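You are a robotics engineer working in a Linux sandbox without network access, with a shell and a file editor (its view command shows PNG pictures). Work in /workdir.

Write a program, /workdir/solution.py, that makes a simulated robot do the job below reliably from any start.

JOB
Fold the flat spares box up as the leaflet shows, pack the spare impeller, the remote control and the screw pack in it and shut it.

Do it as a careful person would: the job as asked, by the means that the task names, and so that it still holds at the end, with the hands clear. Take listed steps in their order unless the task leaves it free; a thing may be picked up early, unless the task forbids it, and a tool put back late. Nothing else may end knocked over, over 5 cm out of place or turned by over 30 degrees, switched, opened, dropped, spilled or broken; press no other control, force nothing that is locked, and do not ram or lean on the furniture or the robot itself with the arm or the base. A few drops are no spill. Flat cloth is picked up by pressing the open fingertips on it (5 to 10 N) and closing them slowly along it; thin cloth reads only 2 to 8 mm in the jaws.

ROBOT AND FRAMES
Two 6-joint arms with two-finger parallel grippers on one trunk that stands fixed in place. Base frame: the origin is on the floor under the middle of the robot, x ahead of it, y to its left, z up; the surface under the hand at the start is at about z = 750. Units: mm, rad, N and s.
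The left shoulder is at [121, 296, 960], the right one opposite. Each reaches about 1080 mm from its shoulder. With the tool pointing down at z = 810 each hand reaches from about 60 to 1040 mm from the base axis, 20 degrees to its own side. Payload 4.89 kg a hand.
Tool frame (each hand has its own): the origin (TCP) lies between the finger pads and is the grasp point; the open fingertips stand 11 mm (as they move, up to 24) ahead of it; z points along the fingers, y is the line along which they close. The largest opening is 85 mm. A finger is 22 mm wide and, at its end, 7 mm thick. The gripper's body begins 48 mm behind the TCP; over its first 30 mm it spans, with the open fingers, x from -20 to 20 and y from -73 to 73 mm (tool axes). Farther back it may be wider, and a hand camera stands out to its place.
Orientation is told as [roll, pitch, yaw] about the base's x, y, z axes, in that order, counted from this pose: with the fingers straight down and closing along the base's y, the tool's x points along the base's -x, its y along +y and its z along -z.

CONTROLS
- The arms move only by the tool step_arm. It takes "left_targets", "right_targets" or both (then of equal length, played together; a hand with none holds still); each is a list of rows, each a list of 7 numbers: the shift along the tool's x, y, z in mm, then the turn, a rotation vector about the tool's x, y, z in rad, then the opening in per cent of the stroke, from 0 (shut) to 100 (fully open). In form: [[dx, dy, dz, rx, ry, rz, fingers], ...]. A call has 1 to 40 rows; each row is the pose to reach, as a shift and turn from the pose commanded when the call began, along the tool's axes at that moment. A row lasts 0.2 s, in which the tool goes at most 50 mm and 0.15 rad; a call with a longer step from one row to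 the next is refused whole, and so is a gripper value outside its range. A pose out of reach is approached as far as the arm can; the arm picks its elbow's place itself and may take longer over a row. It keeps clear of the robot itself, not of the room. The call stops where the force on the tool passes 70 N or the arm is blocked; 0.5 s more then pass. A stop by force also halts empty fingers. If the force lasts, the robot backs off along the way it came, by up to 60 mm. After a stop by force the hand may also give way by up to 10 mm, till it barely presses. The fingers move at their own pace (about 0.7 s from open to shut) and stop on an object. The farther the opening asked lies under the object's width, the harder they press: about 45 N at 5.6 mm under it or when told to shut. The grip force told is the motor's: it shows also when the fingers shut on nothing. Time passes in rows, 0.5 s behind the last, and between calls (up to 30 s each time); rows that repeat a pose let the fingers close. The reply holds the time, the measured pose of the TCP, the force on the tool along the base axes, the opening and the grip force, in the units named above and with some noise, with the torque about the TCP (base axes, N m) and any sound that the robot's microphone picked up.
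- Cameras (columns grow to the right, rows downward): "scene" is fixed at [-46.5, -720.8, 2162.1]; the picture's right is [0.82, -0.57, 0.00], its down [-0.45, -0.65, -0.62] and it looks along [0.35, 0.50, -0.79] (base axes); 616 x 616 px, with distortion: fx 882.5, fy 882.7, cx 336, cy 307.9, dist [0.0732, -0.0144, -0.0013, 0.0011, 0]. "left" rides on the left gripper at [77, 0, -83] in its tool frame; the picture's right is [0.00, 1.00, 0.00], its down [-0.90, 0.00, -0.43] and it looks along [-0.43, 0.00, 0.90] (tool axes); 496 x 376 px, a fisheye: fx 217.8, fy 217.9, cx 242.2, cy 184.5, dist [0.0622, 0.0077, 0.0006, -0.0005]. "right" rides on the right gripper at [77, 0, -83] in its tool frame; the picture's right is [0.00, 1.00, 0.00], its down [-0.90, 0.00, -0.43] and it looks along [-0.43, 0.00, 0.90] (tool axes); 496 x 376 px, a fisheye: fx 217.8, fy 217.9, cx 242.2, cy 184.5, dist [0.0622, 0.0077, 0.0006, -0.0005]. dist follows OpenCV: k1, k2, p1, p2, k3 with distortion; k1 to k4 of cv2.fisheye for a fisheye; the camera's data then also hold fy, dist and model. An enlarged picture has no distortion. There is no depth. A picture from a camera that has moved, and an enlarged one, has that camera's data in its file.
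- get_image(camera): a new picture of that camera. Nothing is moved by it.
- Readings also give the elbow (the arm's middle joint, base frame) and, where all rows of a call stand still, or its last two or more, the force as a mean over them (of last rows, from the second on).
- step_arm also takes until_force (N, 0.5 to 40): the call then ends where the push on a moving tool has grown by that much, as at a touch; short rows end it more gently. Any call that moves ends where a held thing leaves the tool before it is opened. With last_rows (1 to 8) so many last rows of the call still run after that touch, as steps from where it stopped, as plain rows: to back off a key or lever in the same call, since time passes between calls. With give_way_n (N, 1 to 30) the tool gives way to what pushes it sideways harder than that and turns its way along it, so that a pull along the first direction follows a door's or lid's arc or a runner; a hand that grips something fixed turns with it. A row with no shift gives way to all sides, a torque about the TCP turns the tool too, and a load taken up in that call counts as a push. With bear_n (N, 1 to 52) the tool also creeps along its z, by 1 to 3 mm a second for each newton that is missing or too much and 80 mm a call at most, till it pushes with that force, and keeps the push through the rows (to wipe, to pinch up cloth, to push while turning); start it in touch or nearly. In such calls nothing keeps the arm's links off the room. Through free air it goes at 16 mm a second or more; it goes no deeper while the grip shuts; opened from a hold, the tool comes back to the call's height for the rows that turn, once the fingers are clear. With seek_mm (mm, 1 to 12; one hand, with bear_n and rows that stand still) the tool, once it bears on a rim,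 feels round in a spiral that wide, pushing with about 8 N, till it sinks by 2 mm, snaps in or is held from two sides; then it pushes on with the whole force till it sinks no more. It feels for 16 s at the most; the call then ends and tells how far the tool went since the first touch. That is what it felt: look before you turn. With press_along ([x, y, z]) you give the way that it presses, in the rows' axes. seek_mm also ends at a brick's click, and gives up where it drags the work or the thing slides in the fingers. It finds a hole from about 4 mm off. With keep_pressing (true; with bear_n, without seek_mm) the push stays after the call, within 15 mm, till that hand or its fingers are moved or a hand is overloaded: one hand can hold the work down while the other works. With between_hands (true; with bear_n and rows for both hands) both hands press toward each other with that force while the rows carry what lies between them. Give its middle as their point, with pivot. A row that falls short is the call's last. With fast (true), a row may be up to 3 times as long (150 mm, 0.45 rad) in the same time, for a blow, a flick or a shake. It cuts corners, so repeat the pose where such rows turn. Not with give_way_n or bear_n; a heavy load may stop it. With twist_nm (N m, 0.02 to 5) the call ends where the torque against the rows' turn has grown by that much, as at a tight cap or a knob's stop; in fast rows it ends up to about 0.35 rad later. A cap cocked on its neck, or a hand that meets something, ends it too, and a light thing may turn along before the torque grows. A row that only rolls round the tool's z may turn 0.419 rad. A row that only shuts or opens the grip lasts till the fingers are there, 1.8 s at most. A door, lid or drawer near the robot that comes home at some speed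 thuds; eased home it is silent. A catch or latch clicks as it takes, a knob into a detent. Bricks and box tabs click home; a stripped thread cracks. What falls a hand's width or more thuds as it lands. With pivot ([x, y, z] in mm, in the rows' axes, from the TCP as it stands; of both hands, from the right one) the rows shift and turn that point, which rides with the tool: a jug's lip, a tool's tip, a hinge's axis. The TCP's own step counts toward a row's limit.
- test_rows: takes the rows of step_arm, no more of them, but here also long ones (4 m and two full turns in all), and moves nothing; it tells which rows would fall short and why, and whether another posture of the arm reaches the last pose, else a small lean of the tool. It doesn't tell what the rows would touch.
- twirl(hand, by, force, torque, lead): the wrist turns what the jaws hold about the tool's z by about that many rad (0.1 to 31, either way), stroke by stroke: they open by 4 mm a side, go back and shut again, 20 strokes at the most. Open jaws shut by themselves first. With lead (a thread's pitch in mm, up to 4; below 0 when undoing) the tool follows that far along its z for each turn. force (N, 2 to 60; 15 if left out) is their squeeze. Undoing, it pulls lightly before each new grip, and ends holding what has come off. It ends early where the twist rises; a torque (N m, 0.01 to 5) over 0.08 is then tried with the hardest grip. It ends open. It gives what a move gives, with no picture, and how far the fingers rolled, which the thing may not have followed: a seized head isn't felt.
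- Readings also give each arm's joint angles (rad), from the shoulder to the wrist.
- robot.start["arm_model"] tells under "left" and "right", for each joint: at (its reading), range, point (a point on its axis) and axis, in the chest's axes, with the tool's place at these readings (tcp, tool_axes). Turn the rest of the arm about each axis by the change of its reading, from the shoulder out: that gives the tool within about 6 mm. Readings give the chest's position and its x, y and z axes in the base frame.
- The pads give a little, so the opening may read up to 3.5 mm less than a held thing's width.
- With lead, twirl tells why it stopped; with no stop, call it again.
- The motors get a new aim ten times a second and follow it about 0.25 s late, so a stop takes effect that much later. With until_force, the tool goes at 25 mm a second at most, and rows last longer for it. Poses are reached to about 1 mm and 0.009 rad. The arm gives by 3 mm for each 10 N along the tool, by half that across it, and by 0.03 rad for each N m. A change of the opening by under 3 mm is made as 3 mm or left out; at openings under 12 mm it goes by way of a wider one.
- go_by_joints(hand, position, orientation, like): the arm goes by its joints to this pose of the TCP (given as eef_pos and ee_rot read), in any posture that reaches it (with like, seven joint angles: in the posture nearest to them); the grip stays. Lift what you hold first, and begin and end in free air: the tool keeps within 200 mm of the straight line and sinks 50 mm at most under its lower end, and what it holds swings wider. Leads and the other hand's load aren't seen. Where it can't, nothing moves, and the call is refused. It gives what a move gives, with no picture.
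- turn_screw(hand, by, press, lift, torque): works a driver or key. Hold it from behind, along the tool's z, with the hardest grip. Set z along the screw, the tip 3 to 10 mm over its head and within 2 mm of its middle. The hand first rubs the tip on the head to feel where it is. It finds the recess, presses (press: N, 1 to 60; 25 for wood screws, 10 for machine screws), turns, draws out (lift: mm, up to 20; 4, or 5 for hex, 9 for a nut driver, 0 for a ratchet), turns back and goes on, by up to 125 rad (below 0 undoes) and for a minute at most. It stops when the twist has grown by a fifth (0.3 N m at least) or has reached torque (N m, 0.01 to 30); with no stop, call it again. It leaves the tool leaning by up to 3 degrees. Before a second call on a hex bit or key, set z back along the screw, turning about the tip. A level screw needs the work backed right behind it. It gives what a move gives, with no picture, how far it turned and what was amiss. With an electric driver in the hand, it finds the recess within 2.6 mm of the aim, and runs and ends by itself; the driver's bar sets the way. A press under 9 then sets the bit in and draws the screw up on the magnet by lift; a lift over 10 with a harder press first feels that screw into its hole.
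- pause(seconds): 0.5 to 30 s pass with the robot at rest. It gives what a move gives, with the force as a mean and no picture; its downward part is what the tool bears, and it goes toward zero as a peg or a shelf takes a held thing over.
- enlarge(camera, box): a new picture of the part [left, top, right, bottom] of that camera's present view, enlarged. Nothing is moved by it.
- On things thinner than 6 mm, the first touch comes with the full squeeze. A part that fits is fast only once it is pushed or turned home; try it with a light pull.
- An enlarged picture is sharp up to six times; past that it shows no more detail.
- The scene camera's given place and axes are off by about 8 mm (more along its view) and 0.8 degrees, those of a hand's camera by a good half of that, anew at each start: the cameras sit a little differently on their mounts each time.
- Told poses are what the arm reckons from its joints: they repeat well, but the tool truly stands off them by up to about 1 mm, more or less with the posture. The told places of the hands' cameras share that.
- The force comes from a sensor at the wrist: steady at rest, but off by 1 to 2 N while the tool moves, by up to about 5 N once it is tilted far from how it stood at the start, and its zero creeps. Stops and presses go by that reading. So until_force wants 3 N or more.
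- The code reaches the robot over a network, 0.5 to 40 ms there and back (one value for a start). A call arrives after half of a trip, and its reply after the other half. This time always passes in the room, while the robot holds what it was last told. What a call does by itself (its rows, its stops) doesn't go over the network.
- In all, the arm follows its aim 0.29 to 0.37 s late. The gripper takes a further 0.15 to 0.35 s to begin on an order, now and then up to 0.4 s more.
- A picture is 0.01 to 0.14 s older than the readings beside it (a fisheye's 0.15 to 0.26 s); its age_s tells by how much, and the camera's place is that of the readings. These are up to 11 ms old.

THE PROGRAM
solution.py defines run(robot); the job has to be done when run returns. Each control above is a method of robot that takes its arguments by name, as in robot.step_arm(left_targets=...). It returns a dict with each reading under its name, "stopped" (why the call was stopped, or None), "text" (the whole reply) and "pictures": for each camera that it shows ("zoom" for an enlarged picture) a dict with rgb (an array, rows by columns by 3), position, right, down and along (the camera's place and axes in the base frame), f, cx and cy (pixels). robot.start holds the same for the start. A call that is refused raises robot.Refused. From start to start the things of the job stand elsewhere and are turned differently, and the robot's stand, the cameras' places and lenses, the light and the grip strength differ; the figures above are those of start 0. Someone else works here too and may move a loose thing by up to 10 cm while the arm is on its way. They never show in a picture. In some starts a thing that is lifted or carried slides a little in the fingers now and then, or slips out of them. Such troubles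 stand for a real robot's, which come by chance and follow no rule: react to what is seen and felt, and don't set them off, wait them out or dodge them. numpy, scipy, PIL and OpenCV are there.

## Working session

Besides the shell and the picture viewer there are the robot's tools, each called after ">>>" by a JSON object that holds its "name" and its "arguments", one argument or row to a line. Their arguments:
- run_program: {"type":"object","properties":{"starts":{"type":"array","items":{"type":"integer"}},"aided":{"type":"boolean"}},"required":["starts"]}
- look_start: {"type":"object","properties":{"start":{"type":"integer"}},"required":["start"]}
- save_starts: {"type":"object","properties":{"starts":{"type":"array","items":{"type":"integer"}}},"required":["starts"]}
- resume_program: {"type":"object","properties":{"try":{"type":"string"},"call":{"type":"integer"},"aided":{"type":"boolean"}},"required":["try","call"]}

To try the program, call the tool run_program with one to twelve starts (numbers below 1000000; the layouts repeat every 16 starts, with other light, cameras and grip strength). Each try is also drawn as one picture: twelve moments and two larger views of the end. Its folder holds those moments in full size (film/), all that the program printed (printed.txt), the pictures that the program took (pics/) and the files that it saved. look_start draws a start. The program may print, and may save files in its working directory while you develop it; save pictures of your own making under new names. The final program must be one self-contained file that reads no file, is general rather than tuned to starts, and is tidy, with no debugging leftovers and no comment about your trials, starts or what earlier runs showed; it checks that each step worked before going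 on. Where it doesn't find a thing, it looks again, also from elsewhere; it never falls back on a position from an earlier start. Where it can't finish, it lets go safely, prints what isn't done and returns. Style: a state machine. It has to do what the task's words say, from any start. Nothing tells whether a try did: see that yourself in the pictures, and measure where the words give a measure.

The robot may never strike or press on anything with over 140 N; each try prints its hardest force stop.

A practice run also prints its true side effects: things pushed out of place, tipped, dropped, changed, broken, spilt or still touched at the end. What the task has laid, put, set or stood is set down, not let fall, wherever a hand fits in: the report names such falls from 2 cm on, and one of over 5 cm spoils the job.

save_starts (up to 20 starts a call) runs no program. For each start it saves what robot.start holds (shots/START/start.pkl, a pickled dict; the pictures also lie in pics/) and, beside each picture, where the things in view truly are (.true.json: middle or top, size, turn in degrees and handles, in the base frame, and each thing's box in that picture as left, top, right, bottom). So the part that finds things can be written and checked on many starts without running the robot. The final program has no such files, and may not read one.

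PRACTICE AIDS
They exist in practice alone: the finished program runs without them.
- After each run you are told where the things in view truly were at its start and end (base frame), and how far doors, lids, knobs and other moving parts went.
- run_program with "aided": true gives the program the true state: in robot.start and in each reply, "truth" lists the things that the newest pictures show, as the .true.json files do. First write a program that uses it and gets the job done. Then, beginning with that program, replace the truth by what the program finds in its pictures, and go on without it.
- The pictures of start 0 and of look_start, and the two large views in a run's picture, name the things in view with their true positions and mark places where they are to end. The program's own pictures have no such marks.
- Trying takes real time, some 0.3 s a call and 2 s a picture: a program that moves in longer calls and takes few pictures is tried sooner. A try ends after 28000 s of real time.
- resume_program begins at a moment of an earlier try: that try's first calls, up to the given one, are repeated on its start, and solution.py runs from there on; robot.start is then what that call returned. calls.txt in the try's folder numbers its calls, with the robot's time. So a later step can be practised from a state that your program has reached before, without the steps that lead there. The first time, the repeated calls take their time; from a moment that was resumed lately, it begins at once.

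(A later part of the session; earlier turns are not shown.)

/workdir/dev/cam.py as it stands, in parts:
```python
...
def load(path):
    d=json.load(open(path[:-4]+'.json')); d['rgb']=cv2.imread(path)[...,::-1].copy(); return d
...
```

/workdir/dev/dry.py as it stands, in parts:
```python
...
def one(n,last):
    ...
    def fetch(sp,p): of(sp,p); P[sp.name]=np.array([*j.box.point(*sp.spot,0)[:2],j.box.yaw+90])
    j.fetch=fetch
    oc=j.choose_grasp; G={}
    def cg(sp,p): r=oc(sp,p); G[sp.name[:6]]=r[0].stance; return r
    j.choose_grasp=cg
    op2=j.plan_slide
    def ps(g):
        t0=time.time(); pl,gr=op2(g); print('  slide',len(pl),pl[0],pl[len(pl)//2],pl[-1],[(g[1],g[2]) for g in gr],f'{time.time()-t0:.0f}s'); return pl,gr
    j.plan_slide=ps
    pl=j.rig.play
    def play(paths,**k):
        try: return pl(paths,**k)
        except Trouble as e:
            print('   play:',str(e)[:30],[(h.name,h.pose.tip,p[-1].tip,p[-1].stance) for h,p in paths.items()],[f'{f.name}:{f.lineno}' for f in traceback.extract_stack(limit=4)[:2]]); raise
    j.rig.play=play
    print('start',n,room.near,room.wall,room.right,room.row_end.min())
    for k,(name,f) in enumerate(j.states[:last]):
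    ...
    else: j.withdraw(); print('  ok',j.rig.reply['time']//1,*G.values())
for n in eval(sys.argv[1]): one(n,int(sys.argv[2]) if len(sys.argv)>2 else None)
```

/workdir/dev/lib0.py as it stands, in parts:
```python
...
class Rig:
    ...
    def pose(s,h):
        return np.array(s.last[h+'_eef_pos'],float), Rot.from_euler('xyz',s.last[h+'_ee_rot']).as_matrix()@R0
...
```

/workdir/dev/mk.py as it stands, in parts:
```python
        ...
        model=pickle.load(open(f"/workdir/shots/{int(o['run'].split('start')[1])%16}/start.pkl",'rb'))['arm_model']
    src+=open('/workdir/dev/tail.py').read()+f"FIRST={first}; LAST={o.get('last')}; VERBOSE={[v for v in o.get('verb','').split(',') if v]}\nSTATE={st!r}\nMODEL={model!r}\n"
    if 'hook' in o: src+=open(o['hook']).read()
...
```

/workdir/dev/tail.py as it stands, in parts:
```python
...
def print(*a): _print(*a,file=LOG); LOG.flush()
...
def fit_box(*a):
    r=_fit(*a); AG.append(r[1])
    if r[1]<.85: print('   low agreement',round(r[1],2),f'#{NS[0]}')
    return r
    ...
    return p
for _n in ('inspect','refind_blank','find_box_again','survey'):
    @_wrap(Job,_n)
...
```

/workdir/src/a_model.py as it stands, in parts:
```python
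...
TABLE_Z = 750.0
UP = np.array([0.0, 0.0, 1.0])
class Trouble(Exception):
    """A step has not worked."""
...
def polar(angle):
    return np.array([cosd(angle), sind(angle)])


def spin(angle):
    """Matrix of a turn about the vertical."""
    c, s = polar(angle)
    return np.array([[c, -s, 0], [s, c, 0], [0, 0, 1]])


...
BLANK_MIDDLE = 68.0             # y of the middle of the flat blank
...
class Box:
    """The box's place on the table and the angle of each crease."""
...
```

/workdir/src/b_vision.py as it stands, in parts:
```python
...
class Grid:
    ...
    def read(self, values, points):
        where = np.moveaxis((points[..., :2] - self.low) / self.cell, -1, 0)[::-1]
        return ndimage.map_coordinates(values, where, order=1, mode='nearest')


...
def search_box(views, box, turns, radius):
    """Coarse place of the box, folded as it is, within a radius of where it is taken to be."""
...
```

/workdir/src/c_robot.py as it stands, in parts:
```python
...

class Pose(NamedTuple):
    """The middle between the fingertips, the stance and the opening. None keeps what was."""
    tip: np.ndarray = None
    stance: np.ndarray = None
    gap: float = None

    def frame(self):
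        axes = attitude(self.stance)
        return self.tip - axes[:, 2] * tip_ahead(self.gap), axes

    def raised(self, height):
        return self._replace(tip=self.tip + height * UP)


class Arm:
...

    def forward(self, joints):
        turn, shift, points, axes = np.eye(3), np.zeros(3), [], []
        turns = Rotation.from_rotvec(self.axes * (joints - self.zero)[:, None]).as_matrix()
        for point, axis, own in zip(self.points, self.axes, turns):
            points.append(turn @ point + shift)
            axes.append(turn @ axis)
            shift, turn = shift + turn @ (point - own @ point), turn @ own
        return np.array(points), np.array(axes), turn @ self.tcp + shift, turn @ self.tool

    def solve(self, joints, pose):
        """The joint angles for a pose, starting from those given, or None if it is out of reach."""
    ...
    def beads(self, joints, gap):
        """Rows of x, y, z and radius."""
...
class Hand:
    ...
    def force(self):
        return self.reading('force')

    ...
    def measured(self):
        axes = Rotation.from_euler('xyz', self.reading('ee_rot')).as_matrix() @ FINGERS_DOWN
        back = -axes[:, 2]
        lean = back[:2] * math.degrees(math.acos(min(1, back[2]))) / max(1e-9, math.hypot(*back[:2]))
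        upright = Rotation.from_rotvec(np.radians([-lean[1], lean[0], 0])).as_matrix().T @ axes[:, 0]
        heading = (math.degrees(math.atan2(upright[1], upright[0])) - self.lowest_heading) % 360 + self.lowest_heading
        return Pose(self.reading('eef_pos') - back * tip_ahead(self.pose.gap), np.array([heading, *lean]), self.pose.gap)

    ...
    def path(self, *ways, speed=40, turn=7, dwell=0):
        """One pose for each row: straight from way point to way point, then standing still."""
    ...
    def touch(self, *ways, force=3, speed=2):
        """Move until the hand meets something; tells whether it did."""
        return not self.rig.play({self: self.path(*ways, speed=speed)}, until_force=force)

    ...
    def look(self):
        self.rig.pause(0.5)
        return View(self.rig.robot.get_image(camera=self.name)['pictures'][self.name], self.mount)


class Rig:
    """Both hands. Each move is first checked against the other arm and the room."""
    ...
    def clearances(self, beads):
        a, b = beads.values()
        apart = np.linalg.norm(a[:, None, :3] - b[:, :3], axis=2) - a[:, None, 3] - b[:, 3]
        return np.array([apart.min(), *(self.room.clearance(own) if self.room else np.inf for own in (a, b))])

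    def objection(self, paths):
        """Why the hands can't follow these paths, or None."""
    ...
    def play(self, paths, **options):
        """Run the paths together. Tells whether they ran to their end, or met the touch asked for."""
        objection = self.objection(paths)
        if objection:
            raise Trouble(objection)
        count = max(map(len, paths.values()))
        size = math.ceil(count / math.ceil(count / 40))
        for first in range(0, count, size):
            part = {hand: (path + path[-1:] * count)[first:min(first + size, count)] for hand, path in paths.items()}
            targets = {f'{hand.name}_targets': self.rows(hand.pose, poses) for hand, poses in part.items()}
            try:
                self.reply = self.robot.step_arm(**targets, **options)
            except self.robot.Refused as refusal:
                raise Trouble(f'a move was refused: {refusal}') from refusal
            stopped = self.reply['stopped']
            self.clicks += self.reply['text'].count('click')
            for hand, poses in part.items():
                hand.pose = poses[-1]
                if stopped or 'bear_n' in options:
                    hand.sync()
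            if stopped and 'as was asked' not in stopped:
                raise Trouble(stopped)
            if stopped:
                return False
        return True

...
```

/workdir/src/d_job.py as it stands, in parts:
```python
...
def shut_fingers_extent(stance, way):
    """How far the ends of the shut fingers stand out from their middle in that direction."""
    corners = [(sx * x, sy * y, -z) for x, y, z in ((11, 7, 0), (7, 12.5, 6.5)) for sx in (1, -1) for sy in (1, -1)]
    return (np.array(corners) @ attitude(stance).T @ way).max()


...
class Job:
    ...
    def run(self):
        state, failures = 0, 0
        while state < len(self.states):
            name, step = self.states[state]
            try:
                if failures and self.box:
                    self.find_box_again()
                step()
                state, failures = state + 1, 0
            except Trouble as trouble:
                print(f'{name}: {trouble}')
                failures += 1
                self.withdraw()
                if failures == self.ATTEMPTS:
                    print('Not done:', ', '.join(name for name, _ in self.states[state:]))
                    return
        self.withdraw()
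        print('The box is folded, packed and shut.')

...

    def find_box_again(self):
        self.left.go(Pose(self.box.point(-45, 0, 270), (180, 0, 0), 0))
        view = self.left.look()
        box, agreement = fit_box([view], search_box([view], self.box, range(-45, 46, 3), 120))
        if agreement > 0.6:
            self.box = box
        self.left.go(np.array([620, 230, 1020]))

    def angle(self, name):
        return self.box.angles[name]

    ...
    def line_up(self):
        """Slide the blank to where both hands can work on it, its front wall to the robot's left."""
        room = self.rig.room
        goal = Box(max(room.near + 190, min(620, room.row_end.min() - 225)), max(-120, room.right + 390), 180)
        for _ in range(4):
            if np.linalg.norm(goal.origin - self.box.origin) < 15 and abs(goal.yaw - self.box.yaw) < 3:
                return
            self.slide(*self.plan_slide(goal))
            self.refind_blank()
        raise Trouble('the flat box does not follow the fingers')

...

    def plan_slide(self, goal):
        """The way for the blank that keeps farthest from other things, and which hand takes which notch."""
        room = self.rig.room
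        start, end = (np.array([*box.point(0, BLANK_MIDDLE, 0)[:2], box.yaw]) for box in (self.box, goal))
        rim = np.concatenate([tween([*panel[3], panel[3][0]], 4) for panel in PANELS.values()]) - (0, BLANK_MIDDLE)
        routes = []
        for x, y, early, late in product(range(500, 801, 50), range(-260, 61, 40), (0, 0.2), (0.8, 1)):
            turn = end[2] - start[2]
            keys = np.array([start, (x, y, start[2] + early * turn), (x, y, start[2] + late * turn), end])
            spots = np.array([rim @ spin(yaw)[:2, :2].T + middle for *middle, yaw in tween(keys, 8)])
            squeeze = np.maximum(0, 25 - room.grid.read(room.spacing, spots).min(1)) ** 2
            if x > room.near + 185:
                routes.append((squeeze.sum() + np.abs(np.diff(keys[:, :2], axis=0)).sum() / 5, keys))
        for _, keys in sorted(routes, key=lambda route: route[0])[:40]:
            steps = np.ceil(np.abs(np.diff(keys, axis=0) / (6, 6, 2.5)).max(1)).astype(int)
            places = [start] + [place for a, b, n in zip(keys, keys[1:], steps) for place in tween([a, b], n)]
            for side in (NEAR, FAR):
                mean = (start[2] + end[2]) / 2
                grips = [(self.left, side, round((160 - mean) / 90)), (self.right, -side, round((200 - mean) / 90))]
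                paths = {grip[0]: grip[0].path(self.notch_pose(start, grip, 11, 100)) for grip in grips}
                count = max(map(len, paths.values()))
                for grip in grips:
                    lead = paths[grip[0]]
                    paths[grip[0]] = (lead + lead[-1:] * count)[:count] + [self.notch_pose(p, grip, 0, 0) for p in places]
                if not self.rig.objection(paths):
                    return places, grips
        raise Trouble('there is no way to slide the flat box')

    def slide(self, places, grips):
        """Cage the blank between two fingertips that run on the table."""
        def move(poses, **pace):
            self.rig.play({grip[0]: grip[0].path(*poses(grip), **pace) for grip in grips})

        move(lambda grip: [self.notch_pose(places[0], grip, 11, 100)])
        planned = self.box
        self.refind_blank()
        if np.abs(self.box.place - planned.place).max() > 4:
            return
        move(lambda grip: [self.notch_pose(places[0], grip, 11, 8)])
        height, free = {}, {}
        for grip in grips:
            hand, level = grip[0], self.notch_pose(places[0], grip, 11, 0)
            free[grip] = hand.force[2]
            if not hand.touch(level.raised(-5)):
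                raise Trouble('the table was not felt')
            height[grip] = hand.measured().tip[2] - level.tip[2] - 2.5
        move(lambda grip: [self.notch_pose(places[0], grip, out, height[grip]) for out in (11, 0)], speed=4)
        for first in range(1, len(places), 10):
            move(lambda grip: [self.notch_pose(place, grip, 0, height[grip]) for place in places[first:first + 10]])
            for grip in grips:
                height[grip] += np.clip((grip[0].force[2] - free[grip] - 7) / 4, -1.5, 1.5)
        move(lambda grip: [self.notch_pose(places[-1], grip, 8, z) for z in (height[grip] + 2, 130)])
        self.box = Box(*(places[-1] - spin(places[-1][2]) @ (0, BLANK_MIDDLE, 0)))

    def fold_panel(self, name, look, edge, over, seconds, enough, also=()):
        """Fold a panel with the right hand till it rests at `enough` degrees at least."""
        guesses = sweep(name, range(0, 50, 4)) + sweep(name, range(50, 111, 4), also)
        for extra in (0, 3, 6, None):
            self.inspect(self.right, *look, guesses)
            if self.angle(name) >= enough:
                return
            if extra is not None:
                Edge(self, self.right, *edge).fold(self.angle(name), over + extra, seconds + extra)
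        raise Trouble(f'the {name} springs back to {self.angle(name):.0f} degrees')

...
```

```bash
cd /workdir && cut -c1-200 runs/043_start1/log.txt | head -50; echo; cut -c1-200 runs/043_start11/log.txt | head -40
```

```text
== finding the flat box t=0 call=0
 survey #12 t=28 [529.7 -33.6  23.2] err[-0.3  0.4  0.2] ag0.99
== lining the flat box up t=28 call=29
     t=33 l [143.7 156.2  99.7] F[ 0.9 -0.2  0. ] g0/16 r [-143.6  155.6  100. ] F[ 0.7 -0.3  0.3] g0/16
 refind_ #14 t=35 [529.9 -33.4  23.2] err[-0.1  0.6  0.2] ag0.99
     t=36 l [143.6 155.7   8.1] F[0.4 0.1 0.1] g0/16 r [-143.7  154.8    7.7] F[-0.9  0.1  0.6] g0/16
     t=38 l [143.8 155.5   0.1] F[0.4 0.  0.6] g0/16
     t=40 r [-144.1  154.9    0.2] F[ 0.3 -0.1  0.7] g0/17
     t=41 l [134.7 150.5   0.1] F[3.8 1.8 4.8] g0/16 r [-134.8  150.7    0. ] F[-5.2  0.7  7. ] g0/17
     t=44 l [ 92.8 121.5   0.1] F[2.8 3.2 5.4] g0/16 r [-169.    72.5    0.4] F[1.8 6.1 7.1] g0/17
     t=47 l [47.9 88.6  0.1] F[5.2 5.  7.6] g0/16 r [-201.4   -9.6    0.5] F[1.3 7.3 8.4] g0/17
     t=50 l [-2.7 55.8  0.3] F[ 3.3 -0.9  6.2] g0/16 r [-226.9  -92.5    0.1] F[-2.   3.4  7.4] g0/17
   play: stopped in row 4 (right hand): the force on the tool passed  [('left', array([437.7,   4.4, 747.1]), array([171.8,   0. ,   0. ])), ('right', array([ 399.4, -260.8,  747.7]), array([171.8,   
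   ! stopped in row 4 (right hand): the force on the tool passed its limit at 70 N (the readings are from after the stop); the commanded pose is now the measured one
     t=51 l [-11.3  59.4   0.6] F[ 0.4 -0.3  0.3] g0/16 r [-225.8 -101.9    0.5] F[ 1.  -0.2  2.2] g0/16
lining the flat box up: stopped in row 4 (right hand): the force on the tool passed its limit at 70 N (the readings are from after the stop); the commanded pose is now the measured one
     t=52 l [-10.1  59.3  30.4] F[ 0.5  0.3 -0.2] g0/15
     t=53 l [-10.6  59.8 159.7] F[ 0.2 -0.1  0. ] g0/16
     t=54 r [-225.9 -102.    29.9] F[ 0.2  0.2 -0.5] g0/17
     t=56 r [-225.8 -101.9  159.8] F[ 0.1 -0.3 -0.6] g0/17
     t=58 l [186.4 206.4 270.3] F[0.1 0.2 0.3] g0/16
     t=60 r [ -33.7 -307.7  270.2] F[-0.2 -0.  -0.3] g0/16
     t=61 l [187.1 206.5 269.9] F[0.  0.  0.1] g0/16
     t=63 l [-44.7  -0.4 269.9] F[ 0.4  0.4 -0.5] g0/16
     t=67 l [384.  149.  269.8] F[ 0.5 -0.6 -0.2] g0/16
 find_bo #15 t=67 [ 556.8 -177.4   59.9] err[-0.2  0.6 -0.1] ag0.99
== lining the flat box up t=67 call=53
     t=71 l [140.7 150.5 100.1] F[ 0.4 -0.5  0.5] g0/16 r [-143.5  155.2   99.8] F[0.8 0.  0.4] g0/17
 refind_ #17 t=73 [ 557.1 -177.1   59.9] err[ 0.1  0.9 -0.1] ag0.99
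     t=75 l [140.5 150.5   8.1] F[ 0.6 -0.3  0.3] g0/16 r [-143.9  155.2    8.6] F[ 0.1 -0.2  1. ] g0/17
     t=77 l [140.3 150.6   0.2] F[ 0.7 -0.2  1.7] g0/16
     t=79 r [-144.3  155.3    0.1] F[ 0.4 -0.1  1. ] g0/17
   play: stopped in row 4 (right hand): the force on the tool passed  [('left', array([496.2,   9.1, 747.7]), array([59.9,  0. ,  0. ])), ('right', array([ 359.6, -218. ,  747.6]), array([149.9,   0. 
   ! stopped in row 4 (right hand): the force on the tool passed its limit at 78 N (the readings are from after the stop); the commanded pose is now the measured one
     t=80 l [137.7 150.3   0.4] F[ 0.6 -0.   0.3] g0/16 r [-141.7  154.4    0.4] F[ 0.9 -1.5  2.8] g0/17
lining the flat box up: stopped in row 4 (right hand): the force on the tool passed its limit at 78 N (the readings are from after the stop); the commanded pose is now the measured one
     t=81 l [137.9 150.1  29.9] F[ 0.2 -0.3 -0.3] g0/16
     t=82 l [138.  149.9 160. ] F[ 0.3 -0.2  0.6] g0/16
     t=83 r [-142.4  154.4   30.6] F[0.3 0.7 0. ] g0/16
     t=85 r [-142.5  154.5  159.5] F[-0.3 -0.5 -0.4] g0/17
     t=89 l [383.2 149.1 270.5] F[ 0.1 -0.6  0.2] g0/16
     t=91 r [-101.  -131.9  270.5] F[1.1 0.2 0.1] g0/17
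     t=92 l [383.5 149.2 270.4] F[ 0.  -0.4  0.3] g0/16
     t=96 l [-44.6  -0.6 268.9] F[0.9 0.3 0.2] g0/16
     t=102 l [384.1 149.  270.1] F[ 0.1 -0.1  0.3] g0/15
 find_bo #18 t=102 [ 556.8 -177.6   59.9] err[-0.2  0.4 -0.1] ag0.99
== lining the flat box up t=102 call=73
     t=106 l [140.9 150.5  99.5] F[0.8 0.1 0.2] g0/15 r [-143.6  155.   100.4] F[-0.5 -0.6  0.8] g0/17
 refind_ #20 t=108 [ 557.4 -177.1   60. ] err[ 0.4  0.9 -0. ] ag1.00
     t=110 l [140.5 150.6   7.6] F[-0.2 -0.4  0.4] g0/15 r [-144.4  155.5    8.4] F[ 0.4 -0.5  0.2] g0/17

== finding the flat box t=0 call=0
 survey #12 t=28 [780.6   2.6  11.1] err[-0.4 -0.4  0.1] ag0.99
== lining the flat box up t=28 call=29
     t=33 l [144.5 156.  103.4] F[-0.2 -0.2  1.1] g0/32 r [-143.8  155.9   99.3] F[-0.1 -0.7  0.3] g0/32
 refind_ #14 t=35 [780.8   3.   11. ] err[-0.2 -0.   0. ] ag0.97
     t=36 l [143.8 155.1  11.9] F[-0.1  0.3  1. ] g0/32 r [-143.8  155.1    8. ] F[-0.1  0.   0.9] g0/32
     t=38 l [143.8 155.2   3.4] F[0.2 0.1 1.5] g0/32
     t=40 r [-144.1  155.     0.2] F[0.  0.1 1.2] g0/32
     t=42 l [134.9 151.3   3.3] F[3.3 1.3 5.2] g0/32 r [-136.2  151.2    0.2] F[-6.7  2.4  8. ] g0/32
     t=44 l [96.9 99.4  4.6] F[1.8 5.  7.9] g0/32 r [-171.4   98.6    0.4] F[2.  4.6 5.7] g0/32
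     t=47 l [58.6 46.3  5.1] F[3.9 5.9 9.5] g0/32 r [-210.3   46.1    0.4] F[2.2 3.8 5.6] g0/32
     t=50 l [19.6 -6.4  5.4] F[2.5 4.9 8.4] g0/32 r [-249.    -7.     0.2] F[3.  5.8 7.6] g0/32
     t=53 l [-19.5 -59.7   5.9] F[2.9 4.3 8. ] g0/32 r [-287.6  -59.4    0.2] F[4.1 5.  7.8] g0/32
     t=55 l [-62.9 -33.3   4.4] F[ 3.4 -3.7  8. ] g0/31 r [-316.2 -120.     0.1] F[0.  7.3 9. ] g0/32
     t=58 l [-122.7   -2.6    3.2] F[ 3.8 -0.4  7.8] g0/31 r [-318.1 -186.9    0.2] F[-7.3  5.2 13.4] g0/32
     t=61 l [-189.8    0.1    3.3] F[3.6 2.7 9.4] g0/31 r [-290.  -248.4    0.4] F[-6.9  5.6  8.5] g0/32
     t=64 l [-251.7  -25.4    3.4] F[4.1 3.2 9.6] g0/31 r [-238.1 -293.2    0.3] F[-6.2  2.3  8.7] g0/32
     t=67 l [-299.2  -74.2    0.3] F[0.5 2.7 4.1] g0/32 r [-174.1 -311.6    0.2] F[-7.2  0.2  7.5] g0/32
     t=69 l [-324.9 -137.8    0.4] F[1.5 4.  6.4] g0/32 r [-113.2 -303.     0.1] F[-5.4 -1.8  6.2] g0/30
     t=72 l [-334.9 -205.9    1.7] F[0.1 6.4 8.3] g0/32 r [ -73.8 -269.9    0.4] F[-3.3 -4.4  5.5] g0/31
     t=73 l [-334.5 -212.4    2.1] F[-0.3  5.8  7.7] g0/33 r [ -71.2 -266.5    0.3] F[-4.9 -5.6  9.2] g0/32
     t=75 l [-341.4 -215.2  132.7] F[ 0.1 -0.3  0.2] g0/32 r [ -64.4 -269.7  129.5] F[-0.1 -0.4 -0.3] g0/31
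   low agreement 0.44 #16
lining the flat box up: the flat box is lost from sight
     t=78 r [-141.3  154.1  160. ] F[-0.   0.4 -0.2] g0/32
     t=79 r [-141.1  154.   159.8] F[ 0.1  0.4 -0.7] g0/32
     t=82 l [   6.9 -348.9  270.3] F[ 0.1  0.6 -0.2] g0/33
     t=86 r [  7.4 210.9 270.1] F[ 0.1  0.2 -0.1] g0/32
     t=86 l [   7.1 -348.9  270.5] F[-0.1  0.4 -0.2] g0/32
     t=89 l [-45.3   0.5 269.2] F[0.9 0.1 0.2] g0/33
   low agreement 0.16 #17
     t=93 l [   7.2 -349.7  270.6] F[-0.   0.3 -0.5] g0/32
 find_bo #17 t=93 [ 628. -120.  180.] err[-113.  -51.  121.] ag0.16
== lining the flat box up t=93 call=64
     t=94 l [   7.1 -349.4  270.6] F[ 0.1  0.2 -0.1] g0/32
     t=94 r [  8.2 210.4 270.1] F[ 0.3  0.6 -0.4] g0/32
     t=95 l [   7.  -349.4  270.6] F[-0.2  0.4  0. ] g0/32
The box is folded, packed and shut.
```

View /workdir/runs/043_start1/film.png

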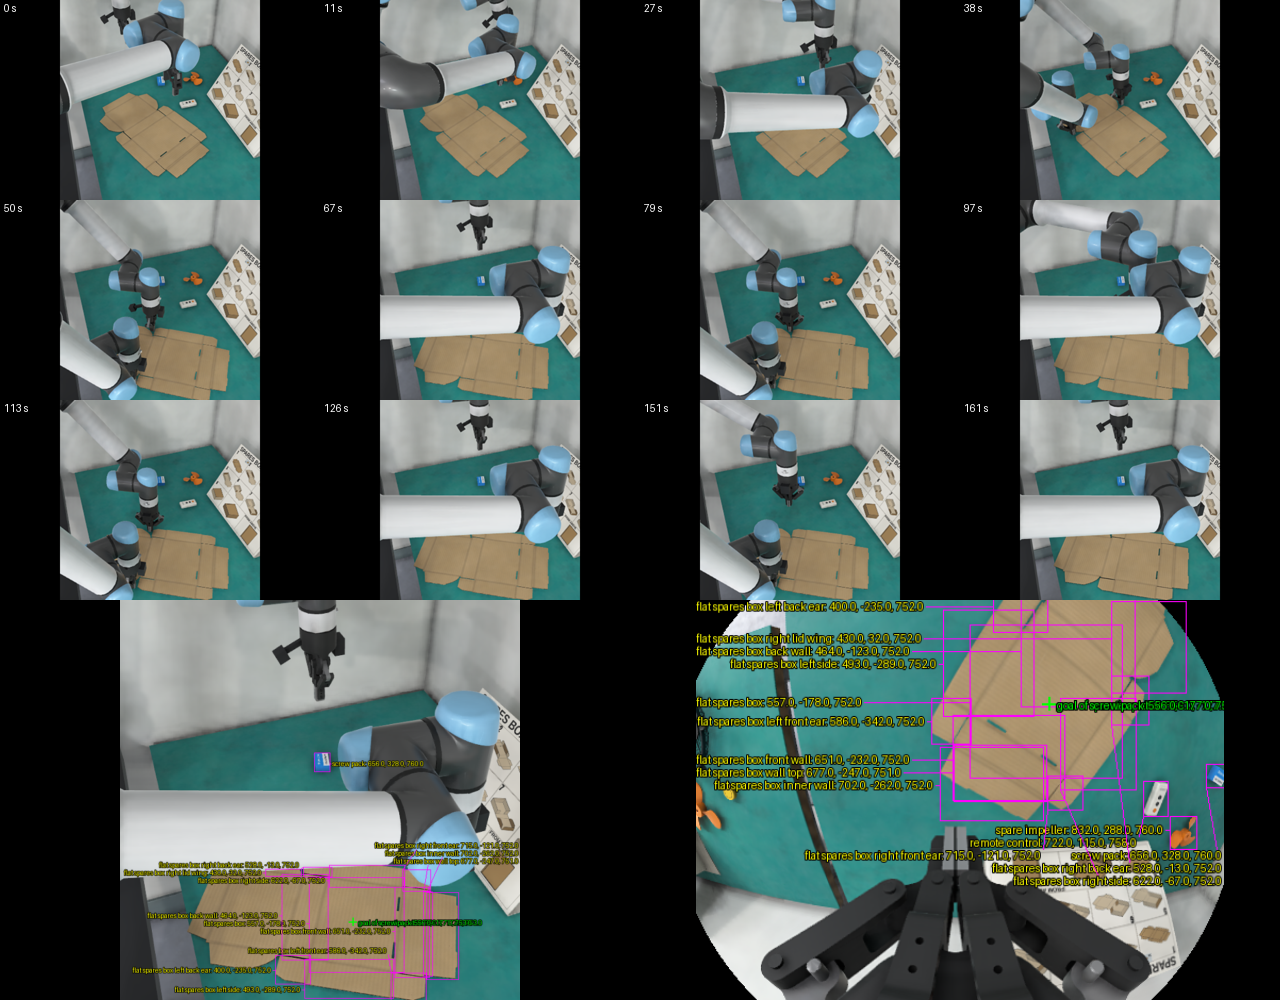

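```bash
cd /workdir && grep -n "play:\|! st" runs/043_start1/log.txt | cut -c1-330 | grep play; ls runs/043_start1/film; cat > /tmp/a.py <<'EOF'
import glob,pickle
exec(''.join(open(f).read() for f in sorted(glob.glob('/workdir/src/[a-e]_*.py'))))
np.set_printoptions(precision=2,suppress=True,linewidth=170)
d=pickle.load(open('/workdir/shots/1/start.pkl','rb'))
class R: start=d
g=Rig(R); h=g.right; q=h.joints; print(d['arm_model']['right']['range'])
for goal in (Pose((620,-330,1020),(180,0,0),0),Pose((440,-260,750),(150,0,0)),Pose((400,-240,750),(150,0,0)),Pose((360,-218,750),(150,0,0))):
    for p in h.path(goal): q=h.arm.solve(q,p); h.pose=p
    print(q, h.arm.forward(q)[0].round().tolist())
EOF
python3 /tmp/a.py
```

```text
13:   play: stopped in row 4 (right hand): the force on the tool passed  [('left', array([437.7,   4.4, 747.1]), array([171.8,   0. ,   0. ])), ('right', array([ 399.4, -260.8,  747.7]), array([171.8,   0. ,   0. ]))] line_up
33:   play: stopped in row 4 (right hand): the force on the tool passed  [('left', array([496.2,   9.1, 747.7]), array([59.9,  0. ,  0. ])), ('right', array([ 359.6, -218. ,  747.6]), array([149.9,   0. ,   0. ]))] line_up
53:   play: stopped in row 4 (right hand): the force on the tool passed  [('left', array([496.2,   8.9, 747.7]), array([59.9,  0. ,  0. ])), ('right', array([ 359.6, -218.2,  747.8]), array([149.9,   0. ,   0. ]))] line_up
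73:   play: stopped in row 4 (right hand): the force on the tool passed  [('left', array([496.1,   9. , 747.6]), array([59.9,  0. ,  0. ])), ('right', array([ 359.5, -218.1,  747.8]), array([149.9,   0. ,   0. ]))] line_up
00_0s.png
01_11s.png
02_27s.png
03_38s.png
04_50s.png
05_67s.png
06_79s.png
07_97s.png
08_113s.png
09_126s.png
10_151s.png
11_161s.png
[[-2.96706, 2.96706], [-1.65806, 1.95477], [0.0, 0.0], [0.03491, 2.86234], [-1.15192, 4.76475], [-2.96706, 2.96706], [-3.05433, 3.05433]]
[-0.08  0.17  1.64  1.81  1.57 -0.08] [[60.0, -420.0, 960.0], [71.0, -282.0, 960.0], [131.0, -419.0, 1379.0], [510.0, -449.0, 1286.0], [520.0, -322.0, 1286.0], [620.0, -330.0, 1186.0]]
[0.07 0.28 2.41 2.69 1.57 0.59] [[60.0, -420.0, 960.0], [51.0, -282.0, 960.0], [178.0, -405.0, 1368.0], [349.0, -393.0, 1016.0], [340.0, -267.0, 1016.0], [440.0, -260.0, 916.0]]
[0.13 0.24 2.48 2.72 1.57 0.65] [[60.0, -420.0, 960.0], [42.0, -283.0, 960.0], [158.0, -400.0, 1373.0], [317.0, -379.0, 1016.0], [301.0, -253.0, 1016.0], [400.0, -240.0, 916.0]]
[0.21 0.2  2.54 2.74 1.57 0.74] [[60.0, -420.0, 960.0], [31.0, -285.0, 960.0], [140.0, -396.0, 1377.0], [289.0, -363.0, 1016.0], [262.0, -239.0, 1016.0], [360.0, -218.0, 916.0]]
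```

```bash
cd /workdir && python3 -c "
import cv2,numpy as np
ims=[cv2.imread(f'runs/043_start1/film/{n}.png') for n in ('04_50s','06_79s')]
print(ims[0].shape); cv2.imwrite('v.png',np.hstack(ims))"; sed -n 36,45p runs/043_start1/calls.txt; cat runs/043_start1/printed.txt | head
```

```text
(400, 640, 3)
36 38.0 s step_arm
37 39.8 s step_arm
38 41.3 s step_arm
39 44.0 s step_arm
40 46.7 s step_arm
41 49.6 s step_arm
42 50.8 s step_arm
43 51.6 s step_arm
44 53.2 s step_arm
45 54.0 s step_arm
```

View /workdir/v.png

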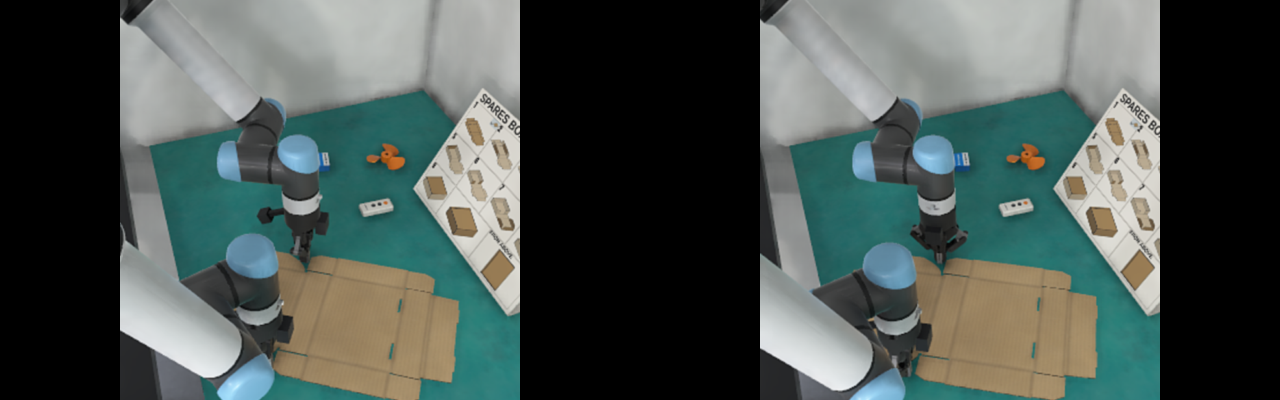

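```bash
cd /workdir && ls runs/043_start11/film && python3 -c "
import cv2,numpy as np,glob
f=sorted(glob.glob('runs/043_start11/film/*.png'))[4:10]
ims=[cv2.imread(n)[:,120:520] for n in f]
cv2.imwrite('v.png',np.vstack([np.hstack(ims[:3]),np.hstack(ims[3:])]))"
```

```text
00_0s.png
01_11s.png
02_17s.png
03_28s.png
04_33s.png
05_44s.png
06_50s.png
07_61s.png
08_67s.png
09_78s.png
10_86s.png
11_95s.png
```

View /workdir/v.png

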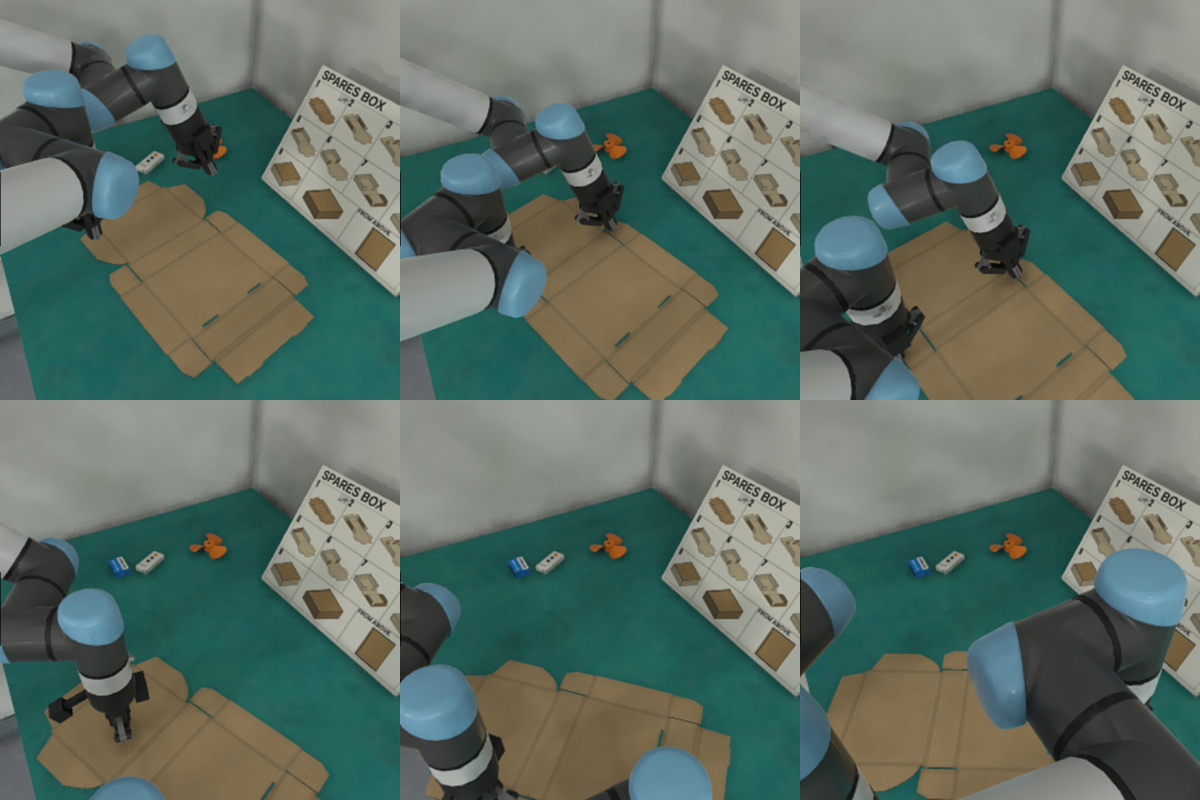

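```bash
cd /workdir && python3 - <<'EOF'
p='src/d_job.py'; s=open(p).read()
a=s.index("    def find_box_again(self):"); b=s.index("    def angle(self, name):")
s=s[:a]+'''    def find_box(self):
        """Search for the box with both cameras from where they are. Tells whether it is seen clearly."""
        views = [hand.look() for hand in (self.left, self.right)]
        box, agreement = fit_box(views, search_box(views, self.box, range(0, 360, 4), 300))
        if agreement > 0.7:
            self.box = box
        return agreement > 0.85

'''+s[b:]
s=s.replace("self.find_box_again()","self.find_box()")
a=s.index("        for _ in range(4):\n            if np.linalg.norm(goal.origin"); b=s.index("    def plan_slide")
s=s[:a]+'''        for _ in range(6):
            if not self.find_box():
                raise Trouble('the flat box is lost from sight')
            if np.linalg.norm(goal.origin - self.box.origin) < 15 and abs(goal.yaw - self.box.yaw) < 3:
                return
            self.slide(*self.plan_slide(goal))
        raise Trouble('the flat box does not follow the fingers')

    def notch_pose(self, place, grip, outward, height):
        """A shut hand in the notch between a back ear and a lid wing, the blank's middle being at place.

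        Far out, it leans straight over the blank, so that the edge that pushes is its lowest.
        """
        hand, side, quarter = grip
        x, y = np.add((134, 150.3) if quarter % 2 else (131, 146), outward * np.array([0.9, 0.45]))
        tip = np.array([*place[:2], TABLE_Z]) + spin(place[2]) @ (side * x, y - BLANK_MIDDLE, height)
        lean = np.clip((hand.arm.radius(tip) - 880) / 3, 0, 20)
        stance = np.array([place[2] + 90 * quarter, *(-side * lean * polar(place[2]))])
        return Pose(tip + UP * shut_fingers_extent(stance, -UP), stance, 0)

'''+s[b:]
a=s.index("                paths = {grip[0]: grip[0].path(self.notch_pose(start"); b=s.index("        raise Trouble('there is no way to slide")
s=s[:a]+'''                leads = [grip[0].path(self.notch_pose(start, grip, 11, 100)) for grip in grips]
                count = max(map(len, leads))
                paths = {grip[0]: padded(lead, count) + [self.notch_pose(place, grip, 0, 0) for place in places]
                         for grip, lead in zip(grips, leads)}
                cramped = min(hand.arm.radius(pose.tip) for hand in paths for pose in paths[hand][count:]) < 440
                if not cramped and not self.rig.objection(paths):
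                    return places, grips
'''+s[b:]
a=s.index("        planned = self.box\n"); b=s.index("    def fold_panel")
s=s[:a]+'''        planned = self.box
        if not self.find_box() or np.abs(self.box.place - planned.place).max() > 4:
            return
        move(lambda grip: [self.notch_pose(places[0], grip, 11, 8)])
        table, free = {}, {}
        for grip in grips:
            hand, level = grip[0], self.notch_pose(places[0], grip, 11, 0)
            free[grip] = hand.force[2]
            if not hand.touch(level.raised(-5)):
                raise Trouble('the table was not felt')
            table[grip] = hand.measured().tip[2] - level.tip[2]
        height = {grip: table[grip] - 2.5 for grip in grips}
        move(lambda grip: [self.notch_pose(places[0], grip, out, height[grip]) for out in (11, 0)], speed=4)
        for first in range(1, len(places), 10):
            stretch = places[first:first + 10]
            move(lambda grip: [self.notch_pose(place, grip, 0, height[grip]) for place in stretch])
            climbed = [grip[0].measured().tip[2] - self.notch_pose(stretch[-1], grip, 0, table[grip]).tip[2] for grip in grips]
            if max(climbed) > 2:
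                break
            for grip in grips:
                height[grip] += np.clip((grip[0].force[2] - free[grip] - 7) / 4, -1.5, 1.5)
        move(lambda grip: [self.notch_pose(stretch[-1], grip, 8, z) for z in (height[grip] + 2, 160)])

'''+s[b:]
s=s.replace("for _, keys in sorted(routes, key=lambda route: route[0])[:40]:","for _, keys in sorted(routes, key=lambda route: route[0]):")
open(p,'w').write(s)
p='src/c_robot.py'; s=open(p).read()
s=s.replace('''    def forward(self, joints):''','''    def radius(self, point):
        """A point's distance from the axis about which the whole arm swings."""
        return np.linalg.norm((point - self.points[0])[:2])

    def forward(self, joints):''')
s=s.replace('''class Pose(NamedTuple):''','''def padded(path, count):
    return (path + path[-1:] * count)[:count]


class Pose(NamedTuple):''')
s=s.replace("part = {hand: (path + path[-1:] * count)[first:min(first + size, count)] for hand, path in paths.items()}","part = {hand: padded(path, count)[first:first + size] for hand, path in paths.items()}")
open(p,'w').write(s)
p='dev/tail.py'; s=open(p).read()
s=s.replace("('inspect','refind_blank','find_box_again','survey')","('inspect','find_box','survey')")
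open(p,'w').write(s)
p='dev/dry.py'; s=open(p).read()
s=s.replace("f'{time.time()-t0:.0f}s'); return pl,gr","f'{time.time()-t0:.0f}s'); END[0]=Box(*(pl[-1]-spin(pl[-1][2])@(0,BLANK_MIDDLE,0))); return pl,gr")
s=s.replace("    j.plan_slide=ps","    j.plan_slide=ps; END=[None]; osl=j.slide; j.slide=lambda *a:(osl(*a),setattr(j,'box',END[0]))")
open(p,'w').write(s)
EOF
time python3 dev/dry.py "range(16)" 2 2>&1 | cut -c1-200 | grep -v "ok\|^start"
```

```text
  slide 58 [537.  33. 125.] [600. -20. 169.] [ 613. -188.  180.] [(1, 0), (-1, 1)] 0s
  slide 125 [503.  29.  23.] [ 650. -260.   55.] [ 617. -188.  180.] [(1, 1), (-1, 1)] 1s
  slide 37 [730. -84. 196.] [ 624. -130.  196.] [ 620. -188.  180.] [(1, 0), (-1, 0)] 0s
  slide 56 [591.  48. 156.] [575. -29. 177.] [ 620. -188.  180.] [(1, 0), (-1, 0)] 0s
  slide 34 [565.  -3. 178.] [ 585. -103.  178.] [ 597. -188.  180.] [(1, 0), (-1, 0)] 0s
  slide 38 [567.   2. 186.] [ 587. -109.  186.] [ 620. -188.  180.] [(1, 0), (-1, 0)] 0s
  slide 81 [615. -13.  56.] [650. -60. 135.] [ 620. -188.  180.] [(1, 0), (-1, 1)] 0s
  slide 34 [575. -94. 167.] [569. -95. 180.] [ 620. -188.  180.] [(1, 0), (-1, 0)] 0s
  slide 71 [559.  68.  96.] [ 593. -139.  110.] [ 620. -188.  180.] [(1, 0), (-1, 1)] 0s
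  slide 113 [749.  34.  15.] [650.  60. 112.] [ 624. -188.  180.] [(1, 1), (-1, 1)] 0s
  FAIL lining the flat box up there is no way to slide the flat box
  slide 118 [768.  70.  11.] [650.  60. 107.] [ 628. -188.  180.] [(1, 1), (-1, 1)] 0s
  slide 47 [683.  53. 163.] [600. -60. 175.] [ 620. -188.  180.] [(1, 0), (-1, 0)] 0s
  slide 32 [ 784. -104.  180.] [ 691. -129.  180.] [ 628. -188.  180.] [(1, 0), (-1, 0)] 0s
  slide 99 [596.  -1.  49.] [ 650. -260.   88.] [ 620. -188.  180.] [(1, 1), (-1, 1)] 0s
  slide 64 [705.  10. 209.] [602.  -4. 185.] [ 620. -188.  180.] [(-1, 0), (1, 0)] 0s
   play: a place is out of the left han [('left', array([ 751., -266.,  742.]), array([ 758., -270.,  914.]), array([180., -20.,   0.])), ('right', array([ 489., -266.,  738.]), array([ 482., -270.,  
  FAIL lining the flat box up a place is out of the left hand's reach
real	0m22.151s
user	0m22.075s
sys	0m0.172s
```

```bash
cd /workdir && python3 - <<'EOF'
p='src/d_job.py'; s=open(p).read()
s=s.replace("lean = np.clip((hand.arm.radius(tip) - 880) / 3, 0, 20)","lean = np.clip((hand.arm.radius(tip) - 897) / 4, 0, 20)")
open(p,'w').write(s)
EOF
cat > /tmp/h.py <<'EOF'
import sys
src=open('/workdir/dev/dry.py').read().replace("for n in eval(sys.argv[1])","""_ob=Rig.objection; SEEN=[]
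def ob(g,paths):
    r=_ob(g,paths)
    if r and len(SEEN)<6:
        SEEN.append(r)
        for k in range(1,200):
            sub={h:p[:k] for h,p in paths.items()}
            if _ob(g,sub):
                J={h:h.joints for h in (g.left,g.right)}
                for h,p in sub.items():
                    for q in p: J[h]=h.arm.solve(J[h],q) if J[h] is not None else None
                print('    obj',r[:20],k,[(p[-1].tip,p[-1].stance) for p in sub.values()],None if any(v is None for v in J.values()) else g.clearances({h:h.arm.beads(J[h],0) for h in J})); break
    return r
Rig.objection=ob
for n in eval(sys.argv[1])""")
exec(src)
EOF
python3 /tmp/h.py "[10]" 2 | cut -c1-220;  python3 /tmp/h.py "[15]" 2 | cut -c1-220
```

```text
start 10 386.0 584.0 -624.0 1010
    obj an arm would come to 7 [(array([ 682., -122.,  879.]), array([188.,   0.,   0.])), (array([ 889., -153.,  881.]), array([188.,  -9.,  -5.]))] [ -0. 234. 183.]
    obj a place is out of th 7 [(array([876., -64., 892.]), array([187., -14.,  -2.])), (array([ 682., -188.,  850.]), array([190.,   0.,   0.]))] None
    obj an arm would come to 7 [(array([ 682., -122.,  879.]), array([188.,   0.,   0.])), (array([ 889., -153.,  881.]), array([188.,  -9.,  -5.]))] [ -0. 234. 183.]
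    obj a place is out of th 7 [(array([876., -64., 892.]), array([187., -14.,  -2.])), (array([ 682., -188.,  850.]), array([190.,   0.,   0.]))] None
    obj an arm would come to 7 [(array([ 682., -122.,  879.]), array([188.,   0.,   0.])), (array([ 889., -153.,  881.]), array([188.,  -9.,  -5.]))] [ -0. 234. 183.]
    obj a place is out of th 7 [(array([876., -64., 892.]), array([187., -14.,  -2.])), (array([ 682., -188.,  850.]), array([190.,   0.,   0.]))] None
  FAIL lining the flat box up there is no way to slide the flat box
start 15 338.0 576.0 -636.0 966
    obj an arm would come to 6 [(array([636., -71., 882.]), array([202.,   0.,   0.])), (array([792., -63., 894.]), array([199.,  -2.,  -6.]))] [-29. 228. 244.]
  slide 64 [705.  10. 209.] [602.  -4. 185.] [ 620. -188.  180.] [(-1, 0), (1, 0)] 0s
    obj a place is out of th 1 [(array([ 758., -270.,  743.]), array([180., -20.,   0.])), (array([ 482., -270.,  739.]), array([180.,   0.,   0.]))] None
   play: a place is out of the left han [('left', array([ 751., -266.,  742.]), array([ 758., -270.,  914.]), array([180., -20.,   0.])), ('right', array([ 489., -266.,  738.]), array([ 482., -270.,  910.]), array([180.,
  FAIL lining the flat box up a place is out of the left hand's reach
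```

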